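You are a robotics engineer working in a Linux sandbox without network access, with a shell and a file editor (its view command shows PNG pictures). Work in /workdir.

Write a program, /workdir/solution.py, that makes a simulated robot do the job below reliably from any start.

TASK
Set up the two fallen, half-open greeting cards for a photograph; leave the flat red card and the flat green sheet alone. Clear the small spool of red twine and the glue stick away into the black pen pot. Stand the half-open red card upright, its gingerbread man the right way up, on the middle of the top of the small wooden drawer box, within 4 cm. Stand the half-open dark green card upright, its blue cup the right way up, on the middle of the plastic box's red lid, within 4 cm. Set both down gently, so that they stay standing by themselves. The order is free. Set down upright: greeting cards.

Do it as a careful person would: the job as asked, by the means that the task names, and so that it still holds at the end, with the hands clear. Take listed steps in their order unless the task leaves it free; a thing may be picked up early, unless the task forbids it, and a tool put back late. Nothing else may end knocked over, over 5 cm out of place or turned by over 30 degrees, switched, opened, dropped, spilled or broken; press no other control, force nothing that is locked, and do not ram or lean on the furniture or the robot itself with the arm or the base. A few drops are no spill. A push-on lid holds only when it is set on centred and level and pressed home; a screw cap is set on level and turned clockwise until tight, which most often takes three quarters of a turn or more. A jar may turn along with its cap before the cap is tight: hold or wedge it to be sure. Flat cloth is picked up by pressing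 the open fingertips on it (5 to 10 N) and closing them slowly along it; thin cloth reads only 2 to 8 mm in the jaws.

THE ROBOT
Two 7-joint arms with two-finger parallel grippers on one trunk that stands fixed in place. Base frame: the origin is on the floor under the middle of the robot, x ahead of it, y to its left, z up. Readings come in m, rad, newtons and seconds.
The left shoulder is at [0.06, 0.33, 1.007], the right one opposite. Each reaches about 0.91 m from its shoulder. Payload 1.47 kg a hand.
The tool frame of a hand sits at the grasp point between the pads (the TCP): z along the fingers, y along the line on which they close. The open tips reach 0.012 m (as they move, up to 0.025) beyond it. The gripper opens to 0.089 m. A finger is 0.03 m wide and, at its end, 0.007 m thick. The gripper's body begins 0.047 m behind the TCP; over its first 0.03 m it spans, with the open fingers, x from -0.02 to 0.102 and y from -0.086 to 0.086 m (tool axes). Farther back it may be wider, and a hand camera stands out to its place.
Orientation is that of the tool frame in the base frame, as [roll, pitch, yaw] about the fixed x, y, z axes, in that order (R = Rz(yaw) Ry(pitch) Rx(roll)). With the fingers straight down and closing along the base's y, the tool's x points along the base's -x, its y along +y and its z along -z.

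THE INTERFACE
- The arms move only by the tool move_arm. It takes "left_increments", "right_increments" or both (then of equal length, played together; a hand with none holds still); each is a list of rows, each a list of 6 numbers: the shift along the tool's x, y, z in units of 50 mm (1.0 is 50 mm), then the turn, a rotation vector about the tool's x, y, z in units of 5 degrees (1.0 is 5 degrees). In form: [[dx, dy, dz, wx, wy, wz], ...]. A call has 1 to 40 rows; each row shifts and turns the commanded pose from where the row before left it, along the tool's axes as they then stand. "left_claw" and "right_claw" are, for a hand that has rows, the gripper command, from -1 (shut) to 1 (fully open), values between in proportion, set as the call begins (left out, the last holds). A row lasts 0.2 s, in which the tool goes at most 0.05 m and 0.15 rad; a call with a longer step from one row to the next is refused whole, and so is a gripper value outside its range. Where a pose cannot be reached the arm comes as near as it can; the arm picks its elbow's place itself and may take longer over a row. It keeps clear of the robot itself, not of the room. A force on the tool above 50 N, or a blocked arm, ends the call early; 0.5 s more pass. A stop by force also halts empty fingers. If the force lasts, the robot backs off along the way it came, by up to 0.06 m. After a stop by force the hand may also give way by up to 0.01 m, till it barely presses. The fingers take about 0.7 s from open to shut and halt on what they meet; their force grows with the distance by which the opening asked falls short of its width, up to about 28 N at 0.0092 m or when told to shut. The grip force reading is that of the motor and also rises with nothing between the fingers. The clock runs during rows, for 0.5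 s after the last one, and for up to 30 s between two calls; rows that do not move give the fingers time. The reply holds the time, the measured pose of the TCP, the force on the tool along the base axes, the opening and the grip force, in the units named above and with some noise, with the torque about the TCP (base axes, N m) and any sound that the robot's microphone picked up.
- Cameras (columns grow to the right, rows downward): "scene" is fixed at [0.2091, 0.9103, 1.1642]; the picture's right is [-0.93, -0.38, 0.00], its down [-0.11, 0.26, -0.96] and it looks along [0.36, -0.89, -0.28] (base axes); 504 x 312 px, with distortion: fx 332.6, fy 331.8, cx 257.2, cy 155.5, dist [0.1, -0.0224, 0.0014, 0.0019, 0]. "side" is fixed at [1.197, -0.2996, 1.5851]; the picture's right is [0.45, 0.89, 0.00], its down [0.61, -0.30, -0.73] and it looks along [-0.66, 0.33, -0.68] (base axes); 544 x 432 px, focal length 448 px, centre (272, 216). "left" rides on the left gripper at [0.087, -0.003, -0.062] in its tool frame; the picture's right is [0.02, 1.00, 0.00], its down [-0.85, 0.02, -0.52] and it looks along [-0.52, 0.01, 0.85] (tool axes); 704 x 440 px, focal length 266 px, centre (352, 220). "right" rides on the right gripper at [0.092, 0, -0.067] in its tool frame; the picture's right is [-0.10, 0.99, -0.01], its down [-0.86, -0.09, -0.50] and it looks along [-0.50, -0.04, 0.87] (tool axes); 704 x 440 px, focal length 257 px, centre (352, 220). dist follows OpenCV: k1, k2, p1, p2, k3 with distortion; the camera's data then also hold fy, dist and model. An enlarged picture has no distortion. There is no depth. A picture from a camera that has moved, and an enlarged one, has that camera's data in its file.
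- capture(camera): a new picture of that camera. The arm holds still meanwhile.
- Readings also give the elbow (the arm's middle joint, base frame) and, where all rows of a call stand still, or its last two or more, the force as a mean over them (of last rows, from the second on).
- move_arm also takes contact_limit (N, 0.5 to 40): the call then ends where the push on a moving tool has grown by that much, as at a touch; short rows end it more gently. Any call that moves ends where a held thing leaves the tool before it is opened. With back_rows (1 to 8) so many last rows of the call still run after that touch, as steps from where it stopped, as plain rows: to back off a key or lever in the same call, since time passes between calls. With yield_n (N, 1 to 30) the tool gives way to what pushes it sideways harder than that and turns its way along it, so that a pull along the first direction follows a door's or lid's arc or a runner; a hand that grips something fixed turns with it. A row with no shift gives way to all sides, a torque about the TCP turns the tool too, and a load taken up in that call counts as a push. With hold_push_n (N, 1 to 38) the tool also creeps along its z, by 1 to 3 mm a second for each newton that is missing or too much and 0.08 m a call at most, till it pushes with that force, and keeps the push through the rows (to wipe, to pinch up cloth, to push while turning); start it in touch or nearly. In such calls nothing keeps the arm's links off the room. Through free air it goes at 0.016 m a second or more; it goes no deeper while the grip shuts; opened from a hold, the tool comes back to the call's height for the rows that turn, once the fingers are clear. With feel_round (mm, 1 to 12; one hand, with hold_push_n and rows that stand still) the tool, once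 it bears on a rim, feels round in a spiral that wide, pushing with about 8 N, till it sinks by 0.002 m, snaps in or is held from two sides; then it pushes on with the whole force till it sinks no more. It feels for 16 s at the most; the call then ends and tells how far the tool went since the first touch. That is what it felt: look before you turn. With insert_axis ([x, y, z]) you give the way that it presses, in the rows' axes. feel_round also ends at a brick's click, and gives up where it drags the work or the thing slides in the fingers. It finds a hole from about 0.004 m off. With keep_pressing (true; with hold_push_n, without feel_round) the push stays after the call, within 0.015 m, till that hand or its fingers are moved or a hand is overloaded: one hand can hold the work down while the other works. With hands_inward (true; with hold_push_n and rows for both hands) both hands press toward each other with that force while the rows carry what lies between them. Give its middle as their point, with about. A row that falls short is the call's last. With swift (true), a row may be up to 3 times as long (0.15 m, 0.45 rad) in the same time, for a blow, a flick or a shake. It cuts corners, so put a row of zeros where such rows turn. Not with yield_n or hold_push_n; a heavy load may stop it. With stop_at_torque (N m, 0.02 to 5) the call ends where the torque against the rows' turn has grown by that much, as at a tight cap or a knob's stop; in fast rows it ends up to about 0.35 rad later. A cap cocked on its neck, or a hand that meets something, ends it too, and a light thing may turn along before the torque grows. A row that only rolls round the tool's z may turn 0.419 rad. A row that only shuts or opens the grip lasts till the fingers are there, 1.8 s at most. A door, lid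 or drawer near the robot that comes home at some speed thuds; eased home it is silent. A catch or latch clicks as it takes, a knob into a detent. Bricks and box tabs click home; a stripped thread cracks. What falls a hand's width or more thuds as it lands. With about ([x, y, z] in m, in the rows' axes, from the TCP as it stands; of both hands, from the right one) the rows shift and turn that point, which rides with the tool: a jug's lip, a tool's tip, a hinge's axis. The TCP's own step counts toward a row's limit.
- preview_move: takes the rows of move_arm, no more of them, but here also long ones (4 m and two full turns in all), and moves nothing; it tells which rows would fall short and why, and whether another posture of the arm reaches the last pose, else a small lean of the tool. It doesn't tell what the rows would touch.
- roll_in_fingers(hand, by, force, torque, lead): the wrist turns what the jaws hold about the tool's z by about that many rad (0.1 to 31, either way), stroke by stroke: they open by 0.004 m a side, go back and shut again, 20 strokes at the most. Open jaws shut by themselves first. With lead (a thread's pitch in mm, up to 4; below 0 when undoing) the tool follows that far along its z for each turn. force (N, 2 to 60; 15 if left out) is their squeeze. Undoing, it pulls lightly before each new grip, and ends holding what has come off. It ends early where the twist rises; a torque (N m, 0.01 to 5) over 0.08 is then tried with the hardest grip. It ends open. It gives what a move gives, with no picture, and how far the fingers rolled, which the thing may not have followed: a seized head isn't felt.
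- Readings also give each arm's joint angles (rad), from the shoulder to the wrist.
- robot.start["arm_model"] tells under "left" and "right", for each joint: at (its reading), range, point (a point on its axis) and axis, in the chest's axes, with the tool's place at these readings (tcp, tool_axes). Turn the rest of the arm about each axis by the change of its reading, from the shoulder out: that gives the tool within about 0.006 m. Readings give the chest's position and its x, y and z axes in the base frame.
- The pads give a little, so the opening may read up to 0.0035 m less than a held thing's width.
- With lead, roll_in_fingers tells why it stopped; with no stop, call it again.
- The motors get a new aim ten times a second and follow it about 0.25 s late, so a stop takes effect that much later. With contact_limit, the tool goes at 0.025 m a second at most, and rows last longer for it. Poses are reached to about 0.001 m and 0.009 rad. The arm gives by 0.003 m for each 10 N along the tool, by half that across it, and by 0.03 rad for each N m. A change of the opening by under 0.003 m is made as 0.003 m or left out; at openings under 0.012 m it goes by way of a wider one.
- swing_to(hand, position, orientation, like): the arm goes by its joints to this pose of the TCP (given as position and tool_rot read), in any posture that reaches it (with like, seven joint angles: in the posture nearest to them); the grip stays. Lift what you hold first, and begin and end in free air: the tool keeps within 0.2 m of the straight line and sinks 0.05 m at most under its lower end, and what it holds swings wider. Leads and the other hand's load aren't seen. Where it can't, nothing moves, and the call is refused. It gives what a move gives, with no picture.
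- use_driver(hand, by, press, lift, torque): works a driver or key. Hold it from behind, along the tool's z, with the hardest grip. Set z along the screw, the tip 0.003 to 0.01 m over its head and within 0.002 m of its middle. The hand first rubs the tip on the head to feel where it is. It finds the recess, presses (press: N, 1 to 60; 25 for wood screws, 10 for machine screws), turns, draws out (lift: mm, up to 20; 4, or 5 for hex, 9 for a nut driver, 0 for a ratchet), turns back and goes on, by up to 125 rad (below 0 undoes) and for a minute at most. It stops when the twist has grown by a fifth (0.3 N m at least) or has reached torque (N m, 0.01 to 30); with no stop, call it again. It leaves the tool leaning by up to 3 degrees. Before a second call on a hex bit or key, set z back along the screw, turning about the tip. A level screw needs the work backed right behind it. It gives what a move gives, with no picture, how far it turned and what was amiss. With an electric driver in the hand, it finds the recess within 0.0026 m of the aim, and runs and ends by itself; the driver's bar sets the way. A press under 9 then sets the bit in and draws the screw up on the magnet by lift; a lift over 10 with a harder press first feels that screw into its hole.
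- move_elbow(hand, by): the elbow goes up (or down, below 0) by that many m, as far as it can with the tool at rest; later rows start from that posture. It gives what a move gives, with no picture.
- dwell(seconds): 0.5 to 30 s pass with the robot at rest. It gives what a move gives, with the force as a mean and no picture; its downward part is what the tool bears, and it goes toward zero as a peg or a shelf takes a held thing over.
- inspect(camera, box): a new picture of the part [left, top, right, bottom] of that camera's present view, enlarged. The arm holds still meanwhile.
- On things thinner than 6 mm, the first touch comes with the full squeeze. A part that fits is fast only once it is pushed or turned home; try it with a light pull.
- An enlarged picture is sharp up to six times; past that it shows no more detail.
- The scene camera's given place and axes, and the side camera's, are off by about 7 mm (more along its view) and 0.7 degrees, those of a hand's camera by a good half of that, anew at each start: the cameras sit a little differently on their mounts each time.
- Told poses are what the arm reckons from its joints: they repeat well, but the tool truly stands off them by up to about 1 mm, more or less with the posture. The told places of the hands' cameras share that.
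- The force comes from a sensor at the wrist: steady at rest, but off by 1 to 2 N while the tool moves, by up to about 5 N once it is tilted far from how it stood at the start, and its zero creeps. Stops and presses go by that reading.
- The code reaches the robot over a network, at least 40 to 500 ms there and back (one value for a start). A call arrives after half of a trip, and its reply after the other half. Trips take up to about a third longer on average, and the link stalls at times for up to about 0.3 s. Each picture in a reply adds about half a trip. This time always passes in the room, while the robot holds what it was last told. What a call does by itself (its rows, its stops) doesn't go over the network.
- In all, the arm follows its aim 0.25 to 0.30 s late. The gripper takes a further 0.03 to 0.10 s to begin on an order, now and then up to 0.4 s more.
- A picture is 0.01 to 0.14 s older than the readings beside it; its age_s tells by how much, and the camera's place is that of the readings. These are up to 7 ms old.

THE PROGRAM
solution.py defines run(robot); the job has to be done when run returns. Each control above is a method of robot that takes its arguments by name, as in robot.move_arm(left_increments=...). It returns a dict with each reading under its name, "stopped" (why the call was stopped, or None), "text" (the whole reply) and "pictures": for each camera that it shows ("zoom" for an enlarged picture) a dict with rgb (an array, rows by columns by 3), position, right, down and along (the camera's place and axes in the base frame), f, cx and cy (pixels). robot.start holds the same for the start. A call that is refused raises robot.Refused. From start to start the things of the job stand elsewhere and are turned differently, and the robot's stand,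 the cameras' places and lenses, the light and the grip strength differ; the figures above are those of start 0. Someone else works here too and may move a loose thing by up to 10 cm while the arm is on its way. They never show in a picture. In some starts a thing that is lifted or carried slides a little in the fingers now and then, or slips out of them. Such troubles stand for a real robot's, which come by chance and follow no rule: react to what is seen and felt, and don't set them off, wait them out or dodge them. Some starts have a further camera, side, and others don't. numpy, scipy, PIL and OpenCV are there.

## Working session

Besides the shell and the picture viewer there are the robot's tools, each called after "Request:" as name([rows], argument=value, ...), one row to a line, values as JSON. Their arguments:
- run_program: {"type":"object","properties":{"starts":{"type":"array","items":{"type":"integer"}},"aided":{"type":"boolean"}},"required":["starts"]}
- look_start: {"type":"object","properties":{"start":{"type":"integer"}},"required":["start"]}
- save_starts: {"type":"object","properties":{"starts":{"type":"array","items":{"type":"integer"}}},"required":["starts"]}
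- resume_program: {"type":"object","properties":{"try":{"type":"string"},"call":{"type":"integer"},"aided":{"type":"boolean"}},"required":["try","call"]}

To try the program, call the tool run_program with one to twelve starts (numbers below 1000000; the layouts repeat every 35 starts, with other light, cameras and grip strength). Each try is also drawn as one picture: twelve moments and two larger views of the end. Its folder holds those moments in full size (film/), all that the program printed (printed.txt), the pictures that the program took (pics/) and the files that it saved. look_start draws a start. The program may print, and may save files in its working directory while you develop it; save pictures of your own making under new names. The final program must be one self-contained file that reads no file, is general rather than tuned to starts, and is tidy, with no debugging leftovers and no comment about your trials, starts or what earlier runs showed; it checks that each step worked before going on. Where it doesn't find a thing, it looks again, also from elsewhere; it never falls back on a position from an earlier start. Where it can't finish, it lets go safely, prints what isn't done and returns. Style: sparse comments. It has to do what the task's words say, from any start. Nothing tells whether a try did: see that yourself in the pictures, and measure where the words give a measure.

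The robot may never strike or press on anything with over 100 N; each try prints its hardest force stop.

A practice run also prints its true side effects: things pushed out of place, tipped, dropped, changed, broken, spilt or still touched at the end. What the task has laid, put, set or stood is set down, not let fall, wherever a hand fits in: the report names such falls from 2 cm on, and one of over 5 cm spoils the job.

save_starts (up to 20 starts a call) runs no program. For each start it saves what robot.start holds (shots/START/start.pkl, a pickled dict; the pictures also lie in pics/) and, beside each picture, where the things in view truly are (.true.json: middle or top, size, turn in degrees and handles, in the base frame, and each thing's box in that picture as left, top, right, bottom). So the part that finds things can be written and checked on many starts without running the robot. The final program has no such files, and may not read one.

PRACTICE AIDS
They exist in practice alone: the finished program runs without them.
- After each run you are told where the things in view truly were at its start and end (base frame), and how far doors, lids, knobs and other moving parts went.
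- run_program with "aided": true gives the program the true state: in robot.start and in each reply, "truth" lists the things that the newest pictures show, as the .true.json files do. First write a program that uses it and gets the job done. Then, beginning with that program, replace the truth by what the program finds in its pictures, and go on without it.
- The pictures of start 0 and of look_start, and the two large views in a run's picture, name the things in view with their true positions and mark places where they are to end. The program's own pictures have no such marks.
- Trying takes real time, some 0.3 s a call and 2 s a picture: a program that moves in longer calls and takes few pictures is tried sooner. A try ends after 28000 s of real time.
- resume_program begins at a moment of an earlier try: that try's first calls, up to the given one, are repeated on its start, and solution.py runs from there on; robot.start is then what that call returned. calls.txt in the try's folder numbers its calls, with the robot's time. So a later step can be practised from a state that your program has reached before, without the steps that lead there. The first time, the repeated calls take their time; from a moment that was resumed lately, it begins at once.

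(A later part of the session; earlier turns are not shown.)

```bash
cd /workdir && cat src/f_move.py src/g_plan.py
```

```text
# ---------------------------------------------------------------- moving and looking

PARK = np.array([-0.9, -0.5, 0, 2.0, 0, 1.6, 0])
TRAVEL_ROOM = 0.03


class Mover:
    """The robot, and what it knows of its surroundings. A load is a Thing placed in the tool frame."""

    def __init__(self, robot):
        self.robot, self.state = robot, robot.start
        self.arms = {hand: Arm(hand, robot.start) for hand in HANDS}
        self.offsets = {hand: np.eye(4) for hand in HANDS}
        self.commanded = {hand: self.tool(hand) for hand in HANDS}
        self.things, self.loads, self.desk = {}, {}, 0.8

    def tool(self, hand):
        return tool_pose(self.state, hand)

    def joints(self, hand):
        return np.array(self.state[hand + "_joint angles"], float)

    def width(self, hand):
        return float(np.clip(self.state[hand + "_width"], 0, FULL_OPEN))

    def besides(self, *names):
        return [thing for thing in self.things.values() if thing.name not in names]

    def held(self, hand):
        return Thing(self.loads[hand].name, self.tool(hand) @ self.loads[hand].T)

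    def room(self, points, radii, things):
        gaps = np.min([points[..., 2] - self.desk] + [thing.distance(points) for thing in things], 0)
        return (gaps - radii).min(-1)

    def hand_room(self, hand, tools, width, things):
        balls = hand_balls(width, self.arms[hand].mount[:3, 3])
        return self.room(place(tools, balls[:, :3]), balls[:, 3] + 0.004 * (np.arange(len(balls)) >= FINGERS), things)

    def load_room(self, tools, load, things):
        points = place(tools @ load.T, load.shape.body)
        return np.min([np.ones(points.shape[:-1])] + [thing.distance(points) for thing in things], 0).min(-1)

    def arm_room(self, hand, q, things):
        """Room left around the arm: to the things, the robot itself, and whatever hangs high over the desk."""
        arm, other = self.arms[hand], HANDS[hand == "left"]
        centres, radii = arm.balls(q, FULL_OPEN)
        centres, radii = centres[..., FINGERS - 1:, :], radii[FINGERS - 1:]
        gaps = [np.hypot(centres[..., 0] - arm.shoulder[0] + 0.17, centres[..., 1]) - 0.035,
                np.maximum(self.desk + 0.66 - centres[..., 2], 0.62 - np.linalg.norm((centres - arm.shoulder)[..., :2], axis=-1))]
        for side in HANDS:
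            post = solid_distance(centres, pose(self.arms[side].shoulder - 0.12 * Z), np.array([0.065, 0.065, 0.18]), True)
            gaps.append(post + (np.arange(len(radii)) >= len(radii) - 4) * (side == hand))
        near, sizes = self.arms[other].balls(self.joints(other), FULL_OPEN)
        gaps += [np.linalg.norm(centres - p, axis=-1) - r - 0.03 for p, r in zip(near[-15:], sizes[-15:])]
        return np.minimum((np.min(gaps, 0) - radii).min(-1), self.room(centres[..., -9:, :], radii[-9:] + 0.01, things))

    def free_room(self, hand, q):
        tools, things = self.arms[hand].forward(q)[0], self.besides()
        room = np.minimum(self.hand_room(hand, tools, self.width(hand), things), self.arm_room(hand, q, things) + 0.02)
        if hand in self.loads:
            low = place(tools @ self.loads[hand].T, self.loads[hand].shape.hull)[..., 2].min(-1) - self.desk
            room = np.min([room, low - 0.02, self.load_room(tools, self.loads[hand], things)], 0)
        return room

    def move(self, hand, goals, step=0.025, touch=None):
        """Straight moves of the tool. True if they ended at a touch."""
        rows, at = [], self.commanded[hand]
        for goal in goals:
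            length, angle = gap(at, goal)
            for T in glide(at, goal, int(max(length / step, angle / min(0.1, 4 * step))) + 1):
                rows.append([*(T[:3, 3] - at[:3, 3]) @ at[:3, :3] / 0.05, *turn_of(at[:3, :3].T @ T[:3, :3]) / np.radians(5)])
                at = T
        for k in range(0, len(rows), 40):
            more = {"contact_limit": touch} if touch else {}
            self.state = self.robot.move_arm(**{hand + "_increments": np.array(rows[k:k + 40]).tolist()}, **more)
            self.commanded[hand] = self.tool(hand)
            if self.state["stopped"]:
                if touch and "as was asked" in self.state["stopped"]:
                    return True
                raise Trouble(f"the {hand} arm stopped: {self.state['stopped']}")
        length, angle = gap(self.tool(hand), at)
        if length > 0.006 or angle > 0.05:
            raise Trouble(f"the {hand} arm fell short")
        self.commanded[hand] = at
        return False

    def grip(self, hand, width):
        claw = float(np.clip(2 * width / FULL_OPEN - 1, -1, 1))
        self.state = self.robot.move_arm(**{hand + "_increments": [[0.0] * 6] * 5, hand + "_claw": claw})

    def raised(self, hand, q):
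        arm = self.arms[hand]
        T = arm.forward(q)[0]
        return arm.solve(shifted(T, 0.13 * Z + 0.12 * (arm.shoulder - T[:3, 3]) * (1, 1, 0)), q[None], 12)[0][0]

    def route_room(self, hand, route):
        """The least room on a way by joints; a way that the robot might not take as it is counts as tight."""
        rooms = []
        for a, b in zip(route, route[1:]):
            t = np.linspace(0, 1, 8 + int(14 * np.abs(b - a).max()))[:, None]
            q = a + (b - a) * t
            p = self.arms[hand].forward(q)[0][:, :3, 3]
            stray = np.linalg.norm(p - p[0] - (p[-1] - p[0]) * t, axis=1).max()
            sink = min(p[0, 2], p[-1, 2]) - p[:, 2].min()
            rooms += [self.free_room(hand, q).min(), TRAVEL_ROOM + 0.1 * min(0.18 - stray, 3 * (0.04 - sink))]
        return min(rooms)

    def route(self, hand, goal):
        """Postures that lead to this one round everything that is known, or None."""
        start = self.joints(hand)
        lifted, above = self.raised(hand, start), self.raised(hand, goal)
        between = self.raised(hand, (lifted + above) / 2)
        enough = min(TRAVEL_ROOM, self.free_room(hand, np.array([start, goal])).min() - 0.003)
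        best, most = None, min(enough, 0.01)
        for vias in ([], [self.raised(hand, (start + goal) / 2)], [lifted], [above], [lifted, above], [lifted, between, above],
                     [lifted, self.raised(hand, lifted), self.raised(hand, above), above], [lifted, PARK, above]):
            room = self.route_room(hand, [start, *vias, goal])
            if room >= most:
                best, most = [*vias, goal], room
            if room >= enough:
                break
        return best

    def travel(self, hand, goal):
        if np.abs(goal - self.joints(hand)).max() < 0.06:
            return
        route = self.route(hand, goal)
        if route is None:
            raise Trouble(f"no free way for the {hand} arm")
        for q in route:
            T = self.arms[hand].forward(q)[0]
            try:
                self.state = self.robot.swing_to(hand=hand, position=T[:3, 3].tolist(), like=q.tolist(),
                                                 orientation=Rotation.from_matrix(T[:3, :3]).as_euler("xyz").tolist())
            except self.robot.Refused as refusal:
                raise Trouble(f"the {hand} arm can't swing there: {refusal}") from None
            self.commanded[hand] = self.tool(hand)
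            if self.state["stopped"]:
                raise Trouble(f"the {hand} arm stopped: {self.state['stopped']}")

    def bring(self, hand, goal):
        self.travel(HANDS[hand == "left"], PARK)
        self.travel(hand, goal)

    def look(self, hand, thing=None):
        """A picture from this hand, enlarged round the thing if one is given."""
        picture = self.robot.start["pictures"][hand]
        size = np.array(picture["rgb"].shape[1::-1])
        low, high = np.zeros(2), size
        if thing is not None:
            camera = self.tool(hand) @ self.arms[hand].mount
            points = (thing.hull - camera[:3, 3]) @ camera[:3, :3]
            depth = np.maximum(points[:, 2:], 0.02)
            pixels = np.clip(points[:, :2] / depth * picture["f"] + (picture["cx"], picture["cy"]), 0, size)
            span = size * np.clip(((np.ptp(pixels, axis=0) + 0.04 * picture["f"] / depth.mean()) / size).max(), 0.18, 1)
            low = np.clip((pixels.min(0) + pixels.max(0) - span) / 2, 0, size - span)
            high = low + span
        zoom = self.robot.inspect(camera=hand, box=[int(round(v)) for v in (*low, *high)])["pictures"]["zoom"]
        view = View(zoom, hand, self.tool(hand), self.width(hand))
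        view.T = view.told @ self.offsets[hand]
        return view

    def aims(self, hand, eyes, targets, downs):
        """Tool poses that put the camera at the eyes, with the targets a little above the picture's middle."""
        cameras = [pose(eye, axes(target - eye, np.cross(down, target - eye)) @ turn(-0.15 * X))
                   for eye, target, down in zip(eyes, targets, downs)]
        return np.array(cameras) @ np.linalg.inv(self.arms[hand].mount)

    def look_round(self, thing, count=2, slope=0.6, distance=0.36, whole=False, start_with=()):
        """Pictures of a thing from several directions that nothing known blocks; slope: their lean from upright."""
        target, others = thing.centre, self.besides(thing.name, "pen pot")
        hands = [hand for hand in HANDS if hand not in self.loads]
        hand = min(hands, key=lambda h: np.linalg.norm(target - self.arms[h].shoulder))
        self.travel(HANDS[hand == "left"], PARK)
        arm, ways, eyes, downs = self.arms[hand], [], [], []
        back = unit((arm.shoulder - target) * (1, 1, 0))
        for lean in (slope, slope + 0.3):
            for way in np.sin(lean) * heading(np.arange(10) * np.pi / 5) + np.cos(lean) * Z:
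                for reach in (distance, distance + 0.14):
                    for down in (back, turn(1.1 * Z) @ back, turn(-1.1 * Z) @ back):
                        ways.append(way), eyes.append(target + reach * way), downs.append(down - 0.5 * Z)
        ways, eyes = np.array(ways), np.array(eyes)
        index, q = arm.postures(self.aims(hand, eyes, [target] * len(eyes), downs), 1)
        sights = target + (eyes[index, None] - target) * np.linspace(0.04, 0.7, 30)[:, None]
        hidden = np.min([np.ones(len(q))] + [other.distance(sights).min(1) for other in others], 0)
        cost = (arm.strain(q) + 5 * np.linalg.norm(eyes[index] - target, axis=1) - 2 * ways[index, 2]
                + 2 * ramp(hidden, 0.025, 0.005) + 100 * (self.free_room(hand, q) < 0.05))
        views = list(start_with)
        while len(views) < count and len(q):
            alike = sum(4 * ramp(ways[index] @ unit(view.eye - target), np.cos(1.5 * slope), 1) for view in views)
            k = np.argmin(cost + alike + 0.2 * np.abs(q - self.joints(hand)).max(1))
            if cost[k] > 50:
                break
            cost[k] += 100
            try:
                self.travel(hand, q[k])
            except Trouble:
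                continue
            views.append(self.look(hand, None if whole else thing))
        if not views:
            raise Trouble(f"no view of the {thing.name}")
        return views


# ---------------------------------------------------------------- planning

GOALS = {"glue stick": "pen pot", "spool": "pen pot", "red card": "drawer box", "green card": "lid"}
SUPPORTS = {"drawer box": BOX_TOP, "lid": LID_FLOOR, "pen pot": POT_FLOOR}
THICKNESS = {"glue stick": 2 * STICK_RADIUS, "spool": 2 * SPOOL_RADIUS, "red card": 0.001, "green card": 0.001}
TILTS = np.radians([0, 14, -14, 28, -28, 42, -42])
HOPELESS, LIFT, BITE = 50, 0.16, 0.016

# hover and last: the postures before and after; load: the thing's pose in the tool frame
Option = namedtuple("Option", "cost hand tool load hover last")


def opening(name):
    return THICKNESS[name] + 0.023


def card_grasps(card):
    """Tool poses on the upper outer corner of either leaf, the card's pose in the fingers, and a cost.

    In a tight place the fingers come in more steeply than the leaf lies; it lines up as it is lifted.
    """
    for side in (-1, 1):
        along, normal = leaf(side)
        on_top = card.T[2, :3] @ normal > 0.5
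        for slope in np.radians([5, 22, 38, 50, 62, 76, 90]):
            back = np.cos(slope) * along + np.sin(slope) * Z
            for sign in (1, -1):
                T = pose(0.081 * along + 0.121 * Z + 0.025 * back, axes(-back, sign * (along * back[2] - Z * np.cos(slope))))
                for steeper in (0, 0.17, 0.33, 0.5, 0.68)[:5 if on_top else 1]:
                    R, pivot = turn(side * steeper * Z), 0.093 * along
                    yield card.T @ pose(pivot - R @ pivot, R) @ T, np.linalg.inv(T), 1.5 * (slope - 0.8) ** 2 + 2 * steeper + 6 * steeper ** 2


def round_grasps(thing):
    """The same for either end of the stick or the spool, upright or lying."""
    height, up = 2 * thing.shape.half[2], thing.T[2, :3]
    upright, small = abs(up[2]) > 0.9, thing.name == "spool"
    tilts = TILTS if upright else np.radians([90, -90] if small else [55, -55, 70, -70])
    for end in (1, -1):
        E = thing.T @ pose(height * (end + 1) / 2 * Z, axes(end * Z, X if upright else up))
        for tilt in tilts:
            sin = np.sin(abs(tilt))
            for side in heading(np.arange(12) * np.pi / 6 if upright else np.array([-0.4, 0, 0.4])):
                back = np.cos(tilt) * Z + sin * side
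                R = axes(-back, (1 if tilt >= 0 else -1) * (sin * Z - np.cos(tilt) * side))
                tool = E @ pose(tip_reach(THICKNESS[thing.name]) * back - BITE * Z - 0.003 * sin ** 4 * side, R)
                yield tool, np.linalg.inv(tool) @ thing.T, 0.5 * tilt ** 2


def way_out(tools, back, up):
    """From these poses back along the fingers and then straight up, in six steps."""
    behind = shifted(tools, -back * tools[..., :3, 2])
    return np.concatenate([glide(tools, behind, 3), glide(behind, shifted(behind, up * Z), 3)], -3)


def way_up(tools, height):
    return glide(tools, shifted(tools, height * Z), 5)


def approach(tools):
    return way_out(tools, 0.046, 0.07)


def departure(tools):
    return way_out(tools, 0.06, 0.07)


def standing_pose(support, yaw):
    R = turn(yaw * Z)
    return pose(support.T[:3, 3] + SUPPORTS[support.name] * Z - R @ (0.051 * X), R)


def pot_spots(pot, inside, load, turns, aside):
    """For each turn of the tool, the lowest pose to let the load go in the pot, and its cost.

    The first thing goes toward the wall on the side `aside`, to leave room for the second.
    """
    hand = hand_balls(THICKNESS[load.name] + 0.005, np.zeros(3))[:FINGERS + 12]
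    fingers = hand[:FINGERS].reshape(2, -1, 4)
    body = place(load.T, load.shape.body)
    balls = np.vstack([hand, ((fingers[:, 1:] + fingers[:, :-1]) / 2).reshape(-1, 4), np.c_[body, np.zeros(len(body))]])
    shifts = np.array([(x, y, 0) for x in range(-9, 10) for y in range(-9, 10) if x * x + y * y < 83]) * 0.0025
    rim, floor = pot.T[2, 3] + POT_HEIGHT, pot.T[2, 3] + POT_FLOOR
    filling = [(p, thing.shape.half[0] * (1.2 if thing.name == "spool" else 1)) for thing in inside for p in place(
        thing.T, thing.shape.centre + np.linspace(-1, 1, 7)[:, None] * (thing.shape.half[2] - 0.7 * thing.shape.half[0]) * Z)]
    tools, costs = [], []
    for R in turns:
        origins = (pot.T[:3, 3] + shifts - R @ load.centre) * (1, 1, 0)
        points = (origins[:, None] + balls[:, :3] @ R.T).astype(np.float32)
        apart = [np.hypot(points[..., 0] - p[0], points[..., 1] - p[1]) for p in [pot.T[:3, 3]] + [p for p, _ in filling]]
        wall = np.maximum(0, np.maximum(POT_BORE - apart[0], apart[0] - POT_RADIUS))
        heights = []
        for margin in (0.0025, 0.0045):
            size = balls[:, 3] + margin
            lowest = np.where(wall < size, rim + np.sqrt(np.maximum(0, size ** 2 - wall ** 2)), floor + balls[:, 3])
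            for (p, radius), d in zip(filling, apart[1:]):
                clear = (size + radius - 0.001) ** 2 - d ** 2
                lowest = np.maximum(lowest, (clear > 0) * (p[2] + np.sqrt(np.abs(clear))))
            heights.append((lowest - points[..., 2]).max(1))
        falls = np.array(heights) + (body @ R[2]).min() - floor
        cost = 10 * falls[0] + 20 * np.minimum(falls[1], falls[0] + 0.03)
        axis = R @ load.T[:3, 2]
        if not inside:
            foot = shifts - load.shape.half[2] * np.sign(axis[2]) * axis * (1, 1, 0)
            cost += 1 + 40 * falls[0] - 30 * np.linalg.norm(foot, axis=1) - 15 * foot @ aside
        k = np.argmin(cost)
        tools.append(pose(origins[k] + heights[0][k] * Z, R))
        costs.append(cost[k] + 2 * (1 - abs(axis[2])) + 2 * HOPELESS * (falls[0][k] > 0.085))
    return np.array(tools), np.array(costs)


class Planner(Mover):
    def __init__(self, robot):
        super().__init__(robot)
        self.failed = {name: [] for name in GOALS}  # tool poses of grasps that didn't work

    def within_reach(self, hand, tools):
        return np.linalg.norm(tools[:, :3, 3] - 0.22 * tools[:, :3, 2] - self.arms[hand].shoulder, axis=1) < 0.78

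    def toward(self, hand, thing):
        return unit((self.arms[hand].shoulder - thing.centre) * (1, 1, 0))

    def options(self, hand, tools, loads, costs, first, second):
        """Postures from which the arm can follow both paths; it comes in along `first` and leaves along `second`."""
        arm, keep = self.arms[hand], np.flatnonzero(self.within_reach(hand, tools) & (costs < HOPELESS))
        if not len(keep):
            return []
        keep = keep[np.argsort(costs[keep])[:80]]
        index, q = arm.postures(tools[keep], 2)
        index = keep[index]
        (way_in, strain_in), (way_off, strain_off) = arm.follow(q, first[index]), arm.follow(q, second[index])
        cost = costs[index] + np.maximum(strain_in, strain_off)
        for k in np.flatnonzero(cost < HOPELESS):
            room = self.arm_room(hand, np.vstack([q[k], way_in[k, 1::2], way_off[k, ::2]]), self.besides()).min()
            cost[k] += 2 * ramp(room, 0.04, 0) + HOPELESS * (room < 0)
        return [Option(cost[k], hand, tools[index[k]], loads[index[k]], way_in[k, -1], way_off[k, -1])
                for k in np.argsort(cost) if cost[k] < HOPELESS]

    def picks(self, hand, thing):
        tools, loads, costs = map(np.array, zip(*(card_grasps if "card" in thing.name else round_grasps)(thing)))
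        width, others = opening(thing.name), self.besides(thing.name)
        coming, lift = approach(tools), way_up(tools, LIFT)
        poses = np.concatenate([tools[:, None], coming, lift], 1)
        room = self.hand_room(hand, poses, width, others).min(1)
        beside = self.hand_room(hand, shifted(poses, 0.02 * Z), width, others).min(1)
        cramped = np.minimum(room, self.hand_room(hand, poses[:, :7], width, [thing]).min(1)) < 0.001
        costs += 2 * ramp(room, 0.012, 0) + ramp(beside, 0.025, 0) + HOPELESS * cramped
        for failed in self.failed[thing.name]:
            costs += 1.5 * ramp(np.linalg.norm(tools[:, :3, :3] - failed[:3, :3], axis=(1, 2)), 0.8, 0)
        return self.options(hand, tools, loads, costs, coming, lift)

    def contents(self):
        return [self.things[name] for name in ("glue stick", "spool") if self.is_done(name)]

    def pot_places(self, hand, load):
        pot = self.things["pen pot"]
        axis, back = load.T[:3, 2] * np.sign(load.T[:3, 2] @ load.centre), self.toward(hand, pot)
        plumb = -np.arctan2(axis[0], axis[2])
        tilts = plumb + np.array([0, 0.08, -0.08, 0.15, -0.15]) if load.name == "glue stick" else np.r_[plumb, TILTS]
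        turns = np.array([turn(a * Z) @ axes(-Z, back) @ turn(tilt * Y) for a in np.arange(12) * np.pi / 6 for tilt in tilts])
        near = self.within_reach(hand, np.array([pose(pot.centre + 0.04 * Z, R) for R in turns]))
        turns = turns[near & (turns[:, :, 2] @ back < 0.1) & (turns[:, 2, 2] < -0.2)]
        if not len(turns):
            return []
        tools, costs = pot_spots(pot, self.contents(), load, turns, back)
        others = [thing for thing in self.besides(load.name) if np.linalg.norm(thing.centre - pot.centre) > POT_RADIUS + 0.01]
        path = way_up(tools, 0.13)
        room = self.hand_room(hand, np.concatenate([tools[:, None], path], 1), opening(load.name), others).min(1)
        costs += ramp(room, 0.03, 0) + HOPELESS * (room < 0.005)
        return self.options(hand, tools, [load.T] * len(tools), costs, path, path)

    def card_places(self, hand, load):
        """The card stands along the lid, inside its rim, and rather shows its front to the robot."""
        target = self.things[GOALS[load.name]]
        angles = np.arange(24) * np.pi / 12
        cards = np.array([standing_pose(target, np.arctan2(target.T[1, 0], target.T[0, 0]) + a) for a in angles])
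        tools = cards @ np.linalg.inv(load.T)
        costs = 0.4 * (1 - cards[:, :3, :3] @ leaf(-1)[1] @ unit(-target.centre * (1, 1, 0)))
        if target.name == "lid":
            costs += np.interp(np.abs(np.sin(angles)), (0.1, 0.26, 0.5), (0, 4, HOPELESS))
        coming, leaving = way_up(tools, 0.07), departure(tools)
        poses = np.concatenate([tools[:, None], coming, leaving], 1)
        room = np.minimum(self.hand_room(hand, poses, opening(load.name), self.besides(load.name)).min(1),
                          self.load_room(coming, load, self.besides(load.name, target.name)).min(1))
        costs += ramp(room, 0.03, 0) + HOPELESS * (room < 0.005)
        return self.options(hand, tools, [load.T] * len(tools), costs, coming, leaving)

    def places(self, hand, load):
        return (self.card_places if "card" in load.name else self.pot_places)(hand, load)

    def plan(self, name):
        """The best way to pick the thing up such that the same hand can set it down, or None."""
        best, least = None, HOPELESS
        for hand in HANDS:
            places = {}
            for pick in self.picks(hand, self.things[name]):
                if pick.cost > least:
                    break
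                load = Thing(name, pick.load)
                hold = tuple(np.round(np.r_[load.centre, load.T[:3, 2]], 3))
                if hold not in places:
                    places[hold] = self.places(hand, load)
                for option in places[hold]:
                    cost = pick.cost + option.cost + 0.25 * np.linalg.norm(option.hover - pick.last)
                    if cost < least:
                        best, least = pick._replace(cost=cost), cost
        return best

    def is_covered(self, name):
        above = [place(other.T, other.shape.body) - drop * Z for other in self.besides(name)
                 for drop in np.arange(0.01, 0.1, 0.01)]
        return self.things[name].distance(np.vstack(above)).min() < -0.004

    def is_done(self, name):
        if name not in self.things or GOALS[name] not in self.things:
            return False
        thing, target = self.things[name], self.things[GOALS[name]]
        off = thing.centre - target.T[:3, 3]
        if target.name == "pen pot":
            return np.hypot(*off[:2]) < POT_BORE and off[2] < POT_HEIGHT
        return (np.hypot(*off[:2]) < 0.03 and thing.T[2, 2] > np.cos(0.14)
                and abs(off[2] - CARD_HEIGHT / 2 - SUPPORTS[target.name]) < 0.012)
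```

```bash
cd /workdir && cat src/h_track.py src/i_job.py; cat mk.sh devsrc/log.py lg.sh
```

```text
# ---------------------------------------------------------------- keeping track of things

DESK = np.array([(0.0, -0.95), (1.0, 0.95)])
# The left camera's place, aim and picture-down heading for an overview; the right one mirrors them.
OVERVIEW = (((0.32, 0.50, 1.28), (0.42, 0.54), -170), ((0.62, 0.32, 1.25), (0.66, 0.28), 110),
            ((0.68, 0.02, 1.24), (0.68, 0.02), 150), ((0.36, 0.04, 1.22), (0.60, 0.04), 160),
            ((0.44, 0.46, 1.20), (0.62, 0.22), -150), ((0.44, 0.18, 1.26), (0.52, 0.22), 60))
CONVINCING = {"lid": 0.42, "green card": 0.42, "red card": 0.42, "drawer box": 0.3, "pen pot": 0.48,
              "glue stick": 0.33, "spool": 0.28}
SMALL = ("glue stick", "spool")


class Misplaced(Trouble):
    """A thing is not where it was thought to be."""

    def __init__(self, name):
        super().__init__(f"the {name} isn't where it should be")
        self.name = name


class Tracker(Planner):
    def __init__(self, robot):
        super().__init__(robot)
        self.trusted = set()

    def overview(self, sway=0.0):
        views = []
        for hand, mirror in zip(HANDS, np.array([(1, 1, 1), (1, -1, 1)])):
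            cameras = []
            for eye, aim, down in OVERVIEW:
                eye = (eye + 0.05 * sway * heading(2.4 * len(cameras))) * mirror
                along = np.array([*aim, 0.76]) * mirror - eye
                cameras.append(pose(eye, axes(along, np.cross(heading(np.radians(down)) * mirror, along))))
            for q in self.arms[hand].postures(np.array(cameras) @ np.linalg.inv(self.arms[hand].mount), 1)[1]:
                try:
                    self.bring(hand, q)
                except Trouble:
                    continue
                views.append(self.look(hand))
        if not views:
            raise Trouble("no view of the desk")
        return views

    def spot(self, name, views, area, floor, rests=(0,), doubt=0.002):
        """The likeliest poses of a thing that rests on this floor, whose height is in some doubt."""
        others, tilt, found = self.besides(name), 0.2 if "card" in name else 0.01, []
        for guess in guesses(name, views, others, area, floor, rests, 8 if name in SMALL else 5):
            thing = fit(guess, views, others, (0.02, 0.02, doubt, tilt, tilt, 0.3), floor, reaches=NARROW if name in SMALL else WIDE)
            thing.score *= np.exp(-0.5 * ((thing.hull[:, 2].min() - floor) / (0.008 + 1.2 * doubt)) ** 4)
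            found.append(thing)
        return found

    def examine(self, thing):
        """The thing as two new, close pictures show it."""
        in_pot = thing.name in SMALL and "pen pot" in self.things and self.things["pen pot"].distance(thing.centre) < 0
        views = self.look_round(thing, slope=0.12 if in_pot else 0.6)
        tilt = 0.1 if "card" in thing.name or in_pot else 0.01
        return fit(thing, views, self.besides(thing.name), (0.01, 0.01, 0.003, tilt, tilt, 0.2), reaches=NARROW), views

    def choose(self, found):
        """Take the first of the likely poses that a closer look bears out."""
        tried = []
        for thing in sorted(found, key=lambda thing: -thing.score):
            if thing.score < 0.6 * CONVINCING[thing.name] or len(tried) == 3:
                break
            if all(np.linalg.norm(thing.step_to(other) * (1, 1, 1, 0.03, 0.03, 0.03)) > 0.015 for other in tried):
                tried.append(thing)
                thing, views = self.examine(thing)
                if thing.score > CONVINCING[thing.name]:
                    self.things[thing.name] = thing
                    return views
        self.things.pop(tried[0].name if tried else None, None)
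        return []

    def get_bearings(self):
        """Find the desk, the cameras' offsets and the things."""
        views = self.overview()
        self.desk = desk_height(views, DESK)
        for doubt in (0.01, 0.002):
            self.things = {}
            for name in SHAPES:
                if doubt < 0.01 or name not in SMALL:
                    best = max(self.spot(name, views, DESK, self.desk, doubt=doubt), key=lambda thing: thing.score, default=None)
                    if best and best.score > 0.6 * CONVINCING[name]:
                        self.things[name] = best
            if not self.things:
                raise Trouble("nothing is seen on the desk")
            calibrate(self.besides(), views, self.offsets)
            self.desk = np.median([thing.hull[:, 2].min() for thing in self.besides("pen pot") or self.besides()])
        close = [view for name in SHAPES for view in self.choose(self.spot(name, views, DESK, self.desk))]
        calibrate(self.besides(), views + close, self.offsets, reaches=(0.004, 0.003, 0.003))

    def search(self, name, views, area):
        """Look for a thing at rest in any way, on the desk or on what stands there."""
        self.things.pop(name, None)
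        found = self.spot(name, views, area, self.desk, (0, 1, 2))
        for support in self.besides():
            low, high = np.maximum(area[0], support.hull[:, :2].min(0)), np.minimum(area[1], support.hull[:, :2].max(0))
            if name in GOALS and support.name in SUPPORTS and (high - low > 0.02).all():
                found += self.spot(name, views, (low, high), support.T[2, 3] + SUPPORTS[support.name], (0, 1, 2))
        self.choose(found)

    def locate(self, ghost):
        """Look for a thing round the place where it was last known to be."""
        before = self.things.get(ghost.name)
        views = self.look_round(ghost, count=3, distance=0.4, whole=True)
        self.search(ghost.name, views, ghost.centre[:2] + np.array([[-0.16], [0.16]]))
        if before and ghost.name in self.things and np.linalg.norm(self.things[ghost.name].centre - before.centre) < 0.006:
            self.trusted.add(ghost.name)

    def confirm(self, hand, name):
        """One picture from where the hand is, to correct a thing's place a little."""
        thing, view = self.things[name], self.look(hand, self.things[name])
        others = self.besides(name) + ([self.held(hand)] if hand in self.loads else [])
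        seen = fit(thing, [view], others, (0.006, 0.006, 0.0005, 0.005, 0.005, 0.08), reaches=NARROW)
        if seen.score > 0.7 * CONVINCING[name] and np.abs(seen.hull - thing.hull).max() < 0.009:
            self.things[name] = seen
        elif name not in self.trusted:
            raise Misplaced(name)

    def holds(self, hand):
        return self.width(hand) > max(0.0003, THICKNESS[self.loads[hand].name] - 0.008)

    def check_load(self, hand):
        """See that the hand still holds its load, and how it sits in the fingers now."""
        thing, tool = self.held(hand), self.tool(hand)
        if thing.name in SMALL and not self.holds(hand):
            raise Misplaced(thing.name)
        play = (0.004, 0.0005, 0.006, 0.005, 0.1, 0.005) if thing.name in SMALL else (0.012, 0.001, 0.012, 0.02, 0.15, 0.02)
        seen = fit(thing, [self.look(hand, thing)], [], play, frame=tool[:3, :3], reaches=NARROW if thing.name in SMALL else WIDE)
        if seen.score > 0.6 * CONVINCING[thing.name]:
            self.loads[hand] = Thing(thing.name, np.linalg.inv(tool) @ seen.T)
        elif not self.holds(hand):
            raise Misplaced(thing.name)


# ---------------------------------------------------------------- the job

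ATTEMPTS = 7


class Job(Tracker):
    def __init__(self, robot):
        super().__init__(robot)
        self.retreat = {}  # for a hand that is down among the things: the poses that lead out again

    def back_off(self, hand):
        self.move(hand, self.retreat.pop(hand, []))

    def take(self, name, pick):
        hand = pick.hand
        self.bring(hand, pick.hover)
        self.grip(hand, opening(name))
        grasp = np.linalg.inv(self.things[name].T) @ pick.tool
        for steps in (2, 1):
            self.confirm(hand, name)
            tool = self.things[name].T @ grasp
            path = [tool, *approach(tool)[[2, 5]]]
            self.retreat[hand] = path[steps:]
            if self.move(hand, [path[steps - 1]], step=0.005, touch=4):
                self.failed[name].append(tool)
                raise Trouble(f"the hand touched something on its way to the {name}")
        self.confirm(hand, name)
        self.grip(hand, 0)
        self.things.pop(name)
        self.trusted.discard(name)
        self.loads[hand], self.retreat[hand] = Thing(name, pick.load), [shifted(tool, LIFT * Z)]
        if self.width(hand) < THICKNESS[name] - 0.008:
            self.failed[name].append(tool)
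            raise Misplaced(name)
        self.move(hand, [shifted(tool, 0.04 * Z)], step=0.008)
        self.back_off(hand)
        self.check_load(hand)

    def carry(self, hand):
        """Bring the load over its goal, and see both again from there."""
        name = self.loads[hand].name
        options = self.places(hand, self.loads[hand]) if GOALS[name] in self.things else []
        self.travel(HANDS[hand == "left"], PARK)
        for option in sorted(options, key=lambda o: o.cost + 0.25 * np.linalg.norm(o.hover - self.joints(hand)))[:6]:
            if self.route(hand, option.hover) is not None:
                self.travel(hand, option.hover)
                self.check_load(hand)
                self.confirm(hand, GOALS[name])
                return option
        raise Trouble(f"there is no way to set the {name} down")

    def put_in(self, hand, option):
        pot, name = self.things["pen pot"], self.loads[hand].name
        tools, costs = pot_spots(pot, self.contents(), self.loads[hand], [option.tool[:3, :3]], self.toward(hand, pot))
        if costs[0] > HOPELESS or gap(option.load, self.loads[hand].T)[1] > 0.08:
            raise Trouble(f"the {name} has shifted in the fingers")
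        self.retreat[hand] = [shifted(tools[0], 0.13 * Z)]
        self.move(hand, self.retreat[hand])
        self.move(hand, tools, step=0.004, touch=2.5)
        thing = self.held(hand)
        if thing.centre[2] - thing.shape.half[2] > pot.T[2, 3] + (POT_HEIGHT if name == "spool" else 0.048):
            raise Trouble(f"the {name} doesn't go into the pot")
        self.grip(hand, THICKNESS[name] + 0.005)
        self.loads.pop(hand)
        foot = min(place(thing.T, np.array([0 * Z, 2 * thing.shape.centre])), key=lambda p: p[2])
        self.things[name] = Thing(name, pose((*foot[:2], pot.T[2, 3] + POT_FLOOR)))
        self.move(hand, [shifted(self.commanded[hand], 0.05 * Z)], step=0.008)

    def stand(self, hand, option):
        name, planned = self.loads[hand].name, option.tool @ option.load
        card = standing_pose(self.things[GOALS[name]], np.arctan2(planned[1, 0], planned[0, 0]))
        for height in (0.07, 0.025):
            tool = card @ np.linalg.inv(self.loads[hand].T)
            if gap(tool, option.tool)[1] > 0.25:
                raise Trouble(f"the {name} has shifted in the fingers")
            self.move(hand, [shifted(tool, height * Z)], step=0.01)
            self.retreat[hand] = [shifted(tool, 0.07 * Z)]
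            if height > 0.03:
                self.move(hand, [shifted(tool, 0.025 * Z)], step=0.005, touch=3)
                self.check_load(hand)
        if not (self.move(hand, [shifted(tool, 0.006 * Z)], step=0.003, touch=3)
                or self.move(hand, [shifted(tool, -0.01 * Z)], step=0.0005, touch=1.5)):
            raise Misplaced(GOALS[name])
        if self.tool(hand)[2, 3] > tool[2, 3] + 0.007:
            raise Trouble(f"the {name} met something too early")
        self.release(hand)

    def release(self, hand):
        """Open the fingers round a load that rests, and draw them off it."""
        thing = self.held(hand)
        self.grip(hand, opening(thing.name))
        self.loads.pop(hand)
        self.things[thing.name] = thing
        self.retreat[hand] = departure(self.commanded[hand])[[2, 5]]
        self.move(hand, self.retreat[hand][:1], step=0.008)

    def deliver(self, hand):
        name = self.loads[hand].name
        for _ in range(4):
            try:
                return (self.put_in if name in SMALL else self.stand)(hand, self.carry(hand))
            except Trouble as trouble:
                if hand not in self.loads or not self.holds(hand):
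                    raise
                print("Trying again:", trouble)
                self.back_off(hand)
                self.check_load(hand)
                if isinstance(trouble, Misplaced) and trouble.name in self.things:
                    self.locate(self.things[trouble.name])
        raise Trouble(f"the {name} can't be set down")

    def set_aside(self, hand, pick):
        """Put the load back where it was taken."""
        self.back_off(hand)
        self.bring(hand, pick.last)
        self.move(hand, [shifted(pick.tool, -0.003 * Z)], step=0.004, touch=3)
        self.release(hand)

    def attempt(self, name, pick):
        hand, ghost = pick.hand, self.things[name]
        try:
            self.take(name, pick)
            self.deliver(hand)
        except Trouble as trouble:
            print("Trying again:", trouble)
            if hand in self.loads and self.holds(hand):
                self.set_aside(hand, pick)
            elif hand in self.loads:
                below = self.held(hand).centre - ghost.centre
                ghost = Thing(name, shifted(ghost.T, below * (1, 1, 0)))
                self.loads.pop(hand)
        self.back_off(hand)
        self.review(self.things.get(name, ghost))

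    def review(self, thing):
        """Look how a thing stands now, and for it if it isn't there."""
        seen, _ = self.examine(thing)
        if seen.score > CONVINCING[thing.name]:
            if thing.name in self.things and np.abs(seen.hull - thing.hull).max() < 0.005 and not self.is_done(thing.name):
                self.trusted.add(thing.name)
            self.things[thing.name] = seen
        else:
            self.locate(thing)

    def next_step(self, pending):
        known = [name for name in pending if name in self.things and GOALS[name] in self.things]
        for name in sorted(known, key=self.is_covered):
            pick = self.plan(name)
            if pick:
                return name, pick
        return None

    def work(self):
        self.get_bearings()
        tries, searches = dict.fromkeys(GOALS, 0), 0
        while True:
            pending = [name for name in GOALS if not self.is_done(name) and tries[name] < ATTEMPTS]
            step = self.next_step(pending)
            if step:
                tries[step[0]] += 1
                self.attempt(*step)
            elif pending and searches < 3:
                searches += 1
                views = self.overview(searches)
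                for name in SHAPES:
                    if name not in self.things or name in pending:
                        self.search(name, views, DESK)
            else:
                break
        for hand in HANDS:
            self.travel(hand, PARK)
        print("Not done:", [name for name in GOALS if not self.is_done(name)])


def run(robot):
    Job(robot).work()
#!/bin/sh
cd /workdir; cat src/*.py devsrc/log.py "$@" > solution.py; python -c "import solution"


# ---------------------------------------------------------------- DEV LOGGING
import pickle,time,traceback
_N={'lid':'lid','green card':'cocoa thank-you card','red card':'gingerbread greeting card','drawer box':'small drawer box','pen pot':'pen pot','glue stick':'glue stick','spool':'twine spool'}
_L=dict(log=[],views=[],fits=[],job=None,truth={},depth=0)
def _log(*a):
    j=_L['job']; _L['log'].append('%6.1f '%j.state['time_s']+' '.join(str(x) for x in a))
def _r(v,k=1e3): return np.round(np.asarray(v)*k,1).tolist()
class _Robot:
    def __init__(s,r): s._r=r; s.start=r.start; s.Refused=r.Refused
    def __getattr__(s,n):
        f=getattr(s._r,n)
        def g(**k):
            out=f(**k)
            if 'truth' in out: _L['truth']={t['name']:t for t in out['truth']}
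            if n=='move_arm':
                h='left' if 'left_increments' in k else 'right'
                _log('   mv',h[0],len(k[h+'_increments']),k.get(h+'_claw',''),k.get('contact_limit',''),_r(out[h+'_position']),'F',_r(out[h+'_ft_force'],1),'w',out[h+'_width'],out['stopped'] or '',[l for l in out['text'].splitlines() if 'sound' in l.lower() or 'thud' in l])
            elif n=='swing_to':
                h=k['hand']; _log('   sw',h[0],_r(out[h+'_position']),'dq %.2f'%np.abs(np.array(out[h+'_joint angles'])-k['like']).max(),'w',out[h+'_width'],out['stopped'] or '')
            return out
        return g
_look=Mover.look
def look(self,hand,thing=None):
    v=_look(self,hand,thing); v.n=len(_L['views']); v.truth=_L['truth']
    _L['views'].append(dict(rgb=cv2.imencode('.png',v.rgb)[1],f=v.f,cx=v.middle[0]+.5,cy=v.middle[1]+.5,position=v.told[:3,3],right=v.told[:3,0],down=v.told[:3,1],along=v.told[:3,2],
        hand=hand,tool=self.tool(hand),width=self.width(hand),what=thing and thing.name,truth=_L['truth'],T=v.T,things={n:t.T for n,t in self.things.items()},
        held={self.loads[h].name:self.held(h).T for h in self.loads},desk=self.desk))
    return v
Mover.look=look
_fit=fit
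def fit(thing,views,others,play,floor=None,**k):
    new=_fit(thing,views,others,play,floor,**k)
    if floor is None:
        t=views[-1].truth.get(_N[thing.name]); st=thing.step_to(new)
        _log('  fit',thing.name,[v.n for v in views],'%.2f'%new.score,'step',_r(st[:3]),_r(st[3:],57.3),*(['err',_r(new.centre-t['centre']),t.get('tilt')] if t and 'centre' in t else []))
        _L['fits'].append((thing.name,[v.n for v in views],thing.T,new.T,new.score))
    return new
def _wrap(cls,name,show=lambda s,a,r:''):
    f=getattr(cls,name)
    def g(self,*a,**k):
        _log(name,*[x if isinstance(x,str) else x.name for x in a if isinstance(x,(str,Thing))]); t0=time.process_time()
        try: r=f(self,*a,**k)
        except Trouble as e:
            _log(name,'TROUBLE',e); raise
        x=show(self,a,r)
        if x: _log(' ->',x,'cpu %.1f'%(time.process_time()-t0))
        return r
    setattr(cls,name,g)
_wrap(Planner,'plan',lambda s,a,r:'none' if r is None else '%s %.1f tilt %d steeper %d'%(r.hand,r.cost,np.degrees(np.arccos(min(1,-r.tool[2,2]))),np.degrees(gap(r.tool@r.load,s.things[a[0]].T)[1])))
_wrap(Tracker,'get_bearings',lambda s,a,r:'desk %.4f '%s.desk+' '.join('%s %s'%(n,_r(t.centre)) for n,t in s.things.items()))
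_wrap(Tracker,'choose',lambda s,a,r:' '.join('%s %.2f %s'%(t.name[:3],t.score,np.round(t.centre,2)) for t in sorted(a[0],key=lambda t:-t.score)[:3])+' taken'*bool(r))
for _n in ('locate','search','confirm','check_load','overview'): _wrap(Tracker,_n)
for _n in ('take','carry','put_in','stand','recover','make_room','set_aside','review'):
    if hasattr(Job,_n): _wrap(Job,_n)
_init=Job.__init__
def _i(self,robot): _init(self,robot); _L['job']=self
Job.__init__=_i
_run=run
def run(robot):
    try: _run(_Robot(robot))
    except Exception:
        traceback.print_exc(limit=-4); _log(traceback.format_exc())
    finally:
        open('log.txt','w').write('\n'.join(_L['log'])+'\n')
        pickle.dump(dict(views=_L['views'],fits=_L['fits']),open('views.pkl','wb'))
#!/bin/sh
# short log of a run
sed -n '/-> desk/,$p' runs/$1/log.txt | grep -v -E '^ *[0-9.]+ +(sw . .* w [0-9.]+ $|mv . .* w [0-9.]+  \[\]$|confirm [lr]|check_load [lr]|carry [lr]|choose)' | cut -c1-${2:-170}
```

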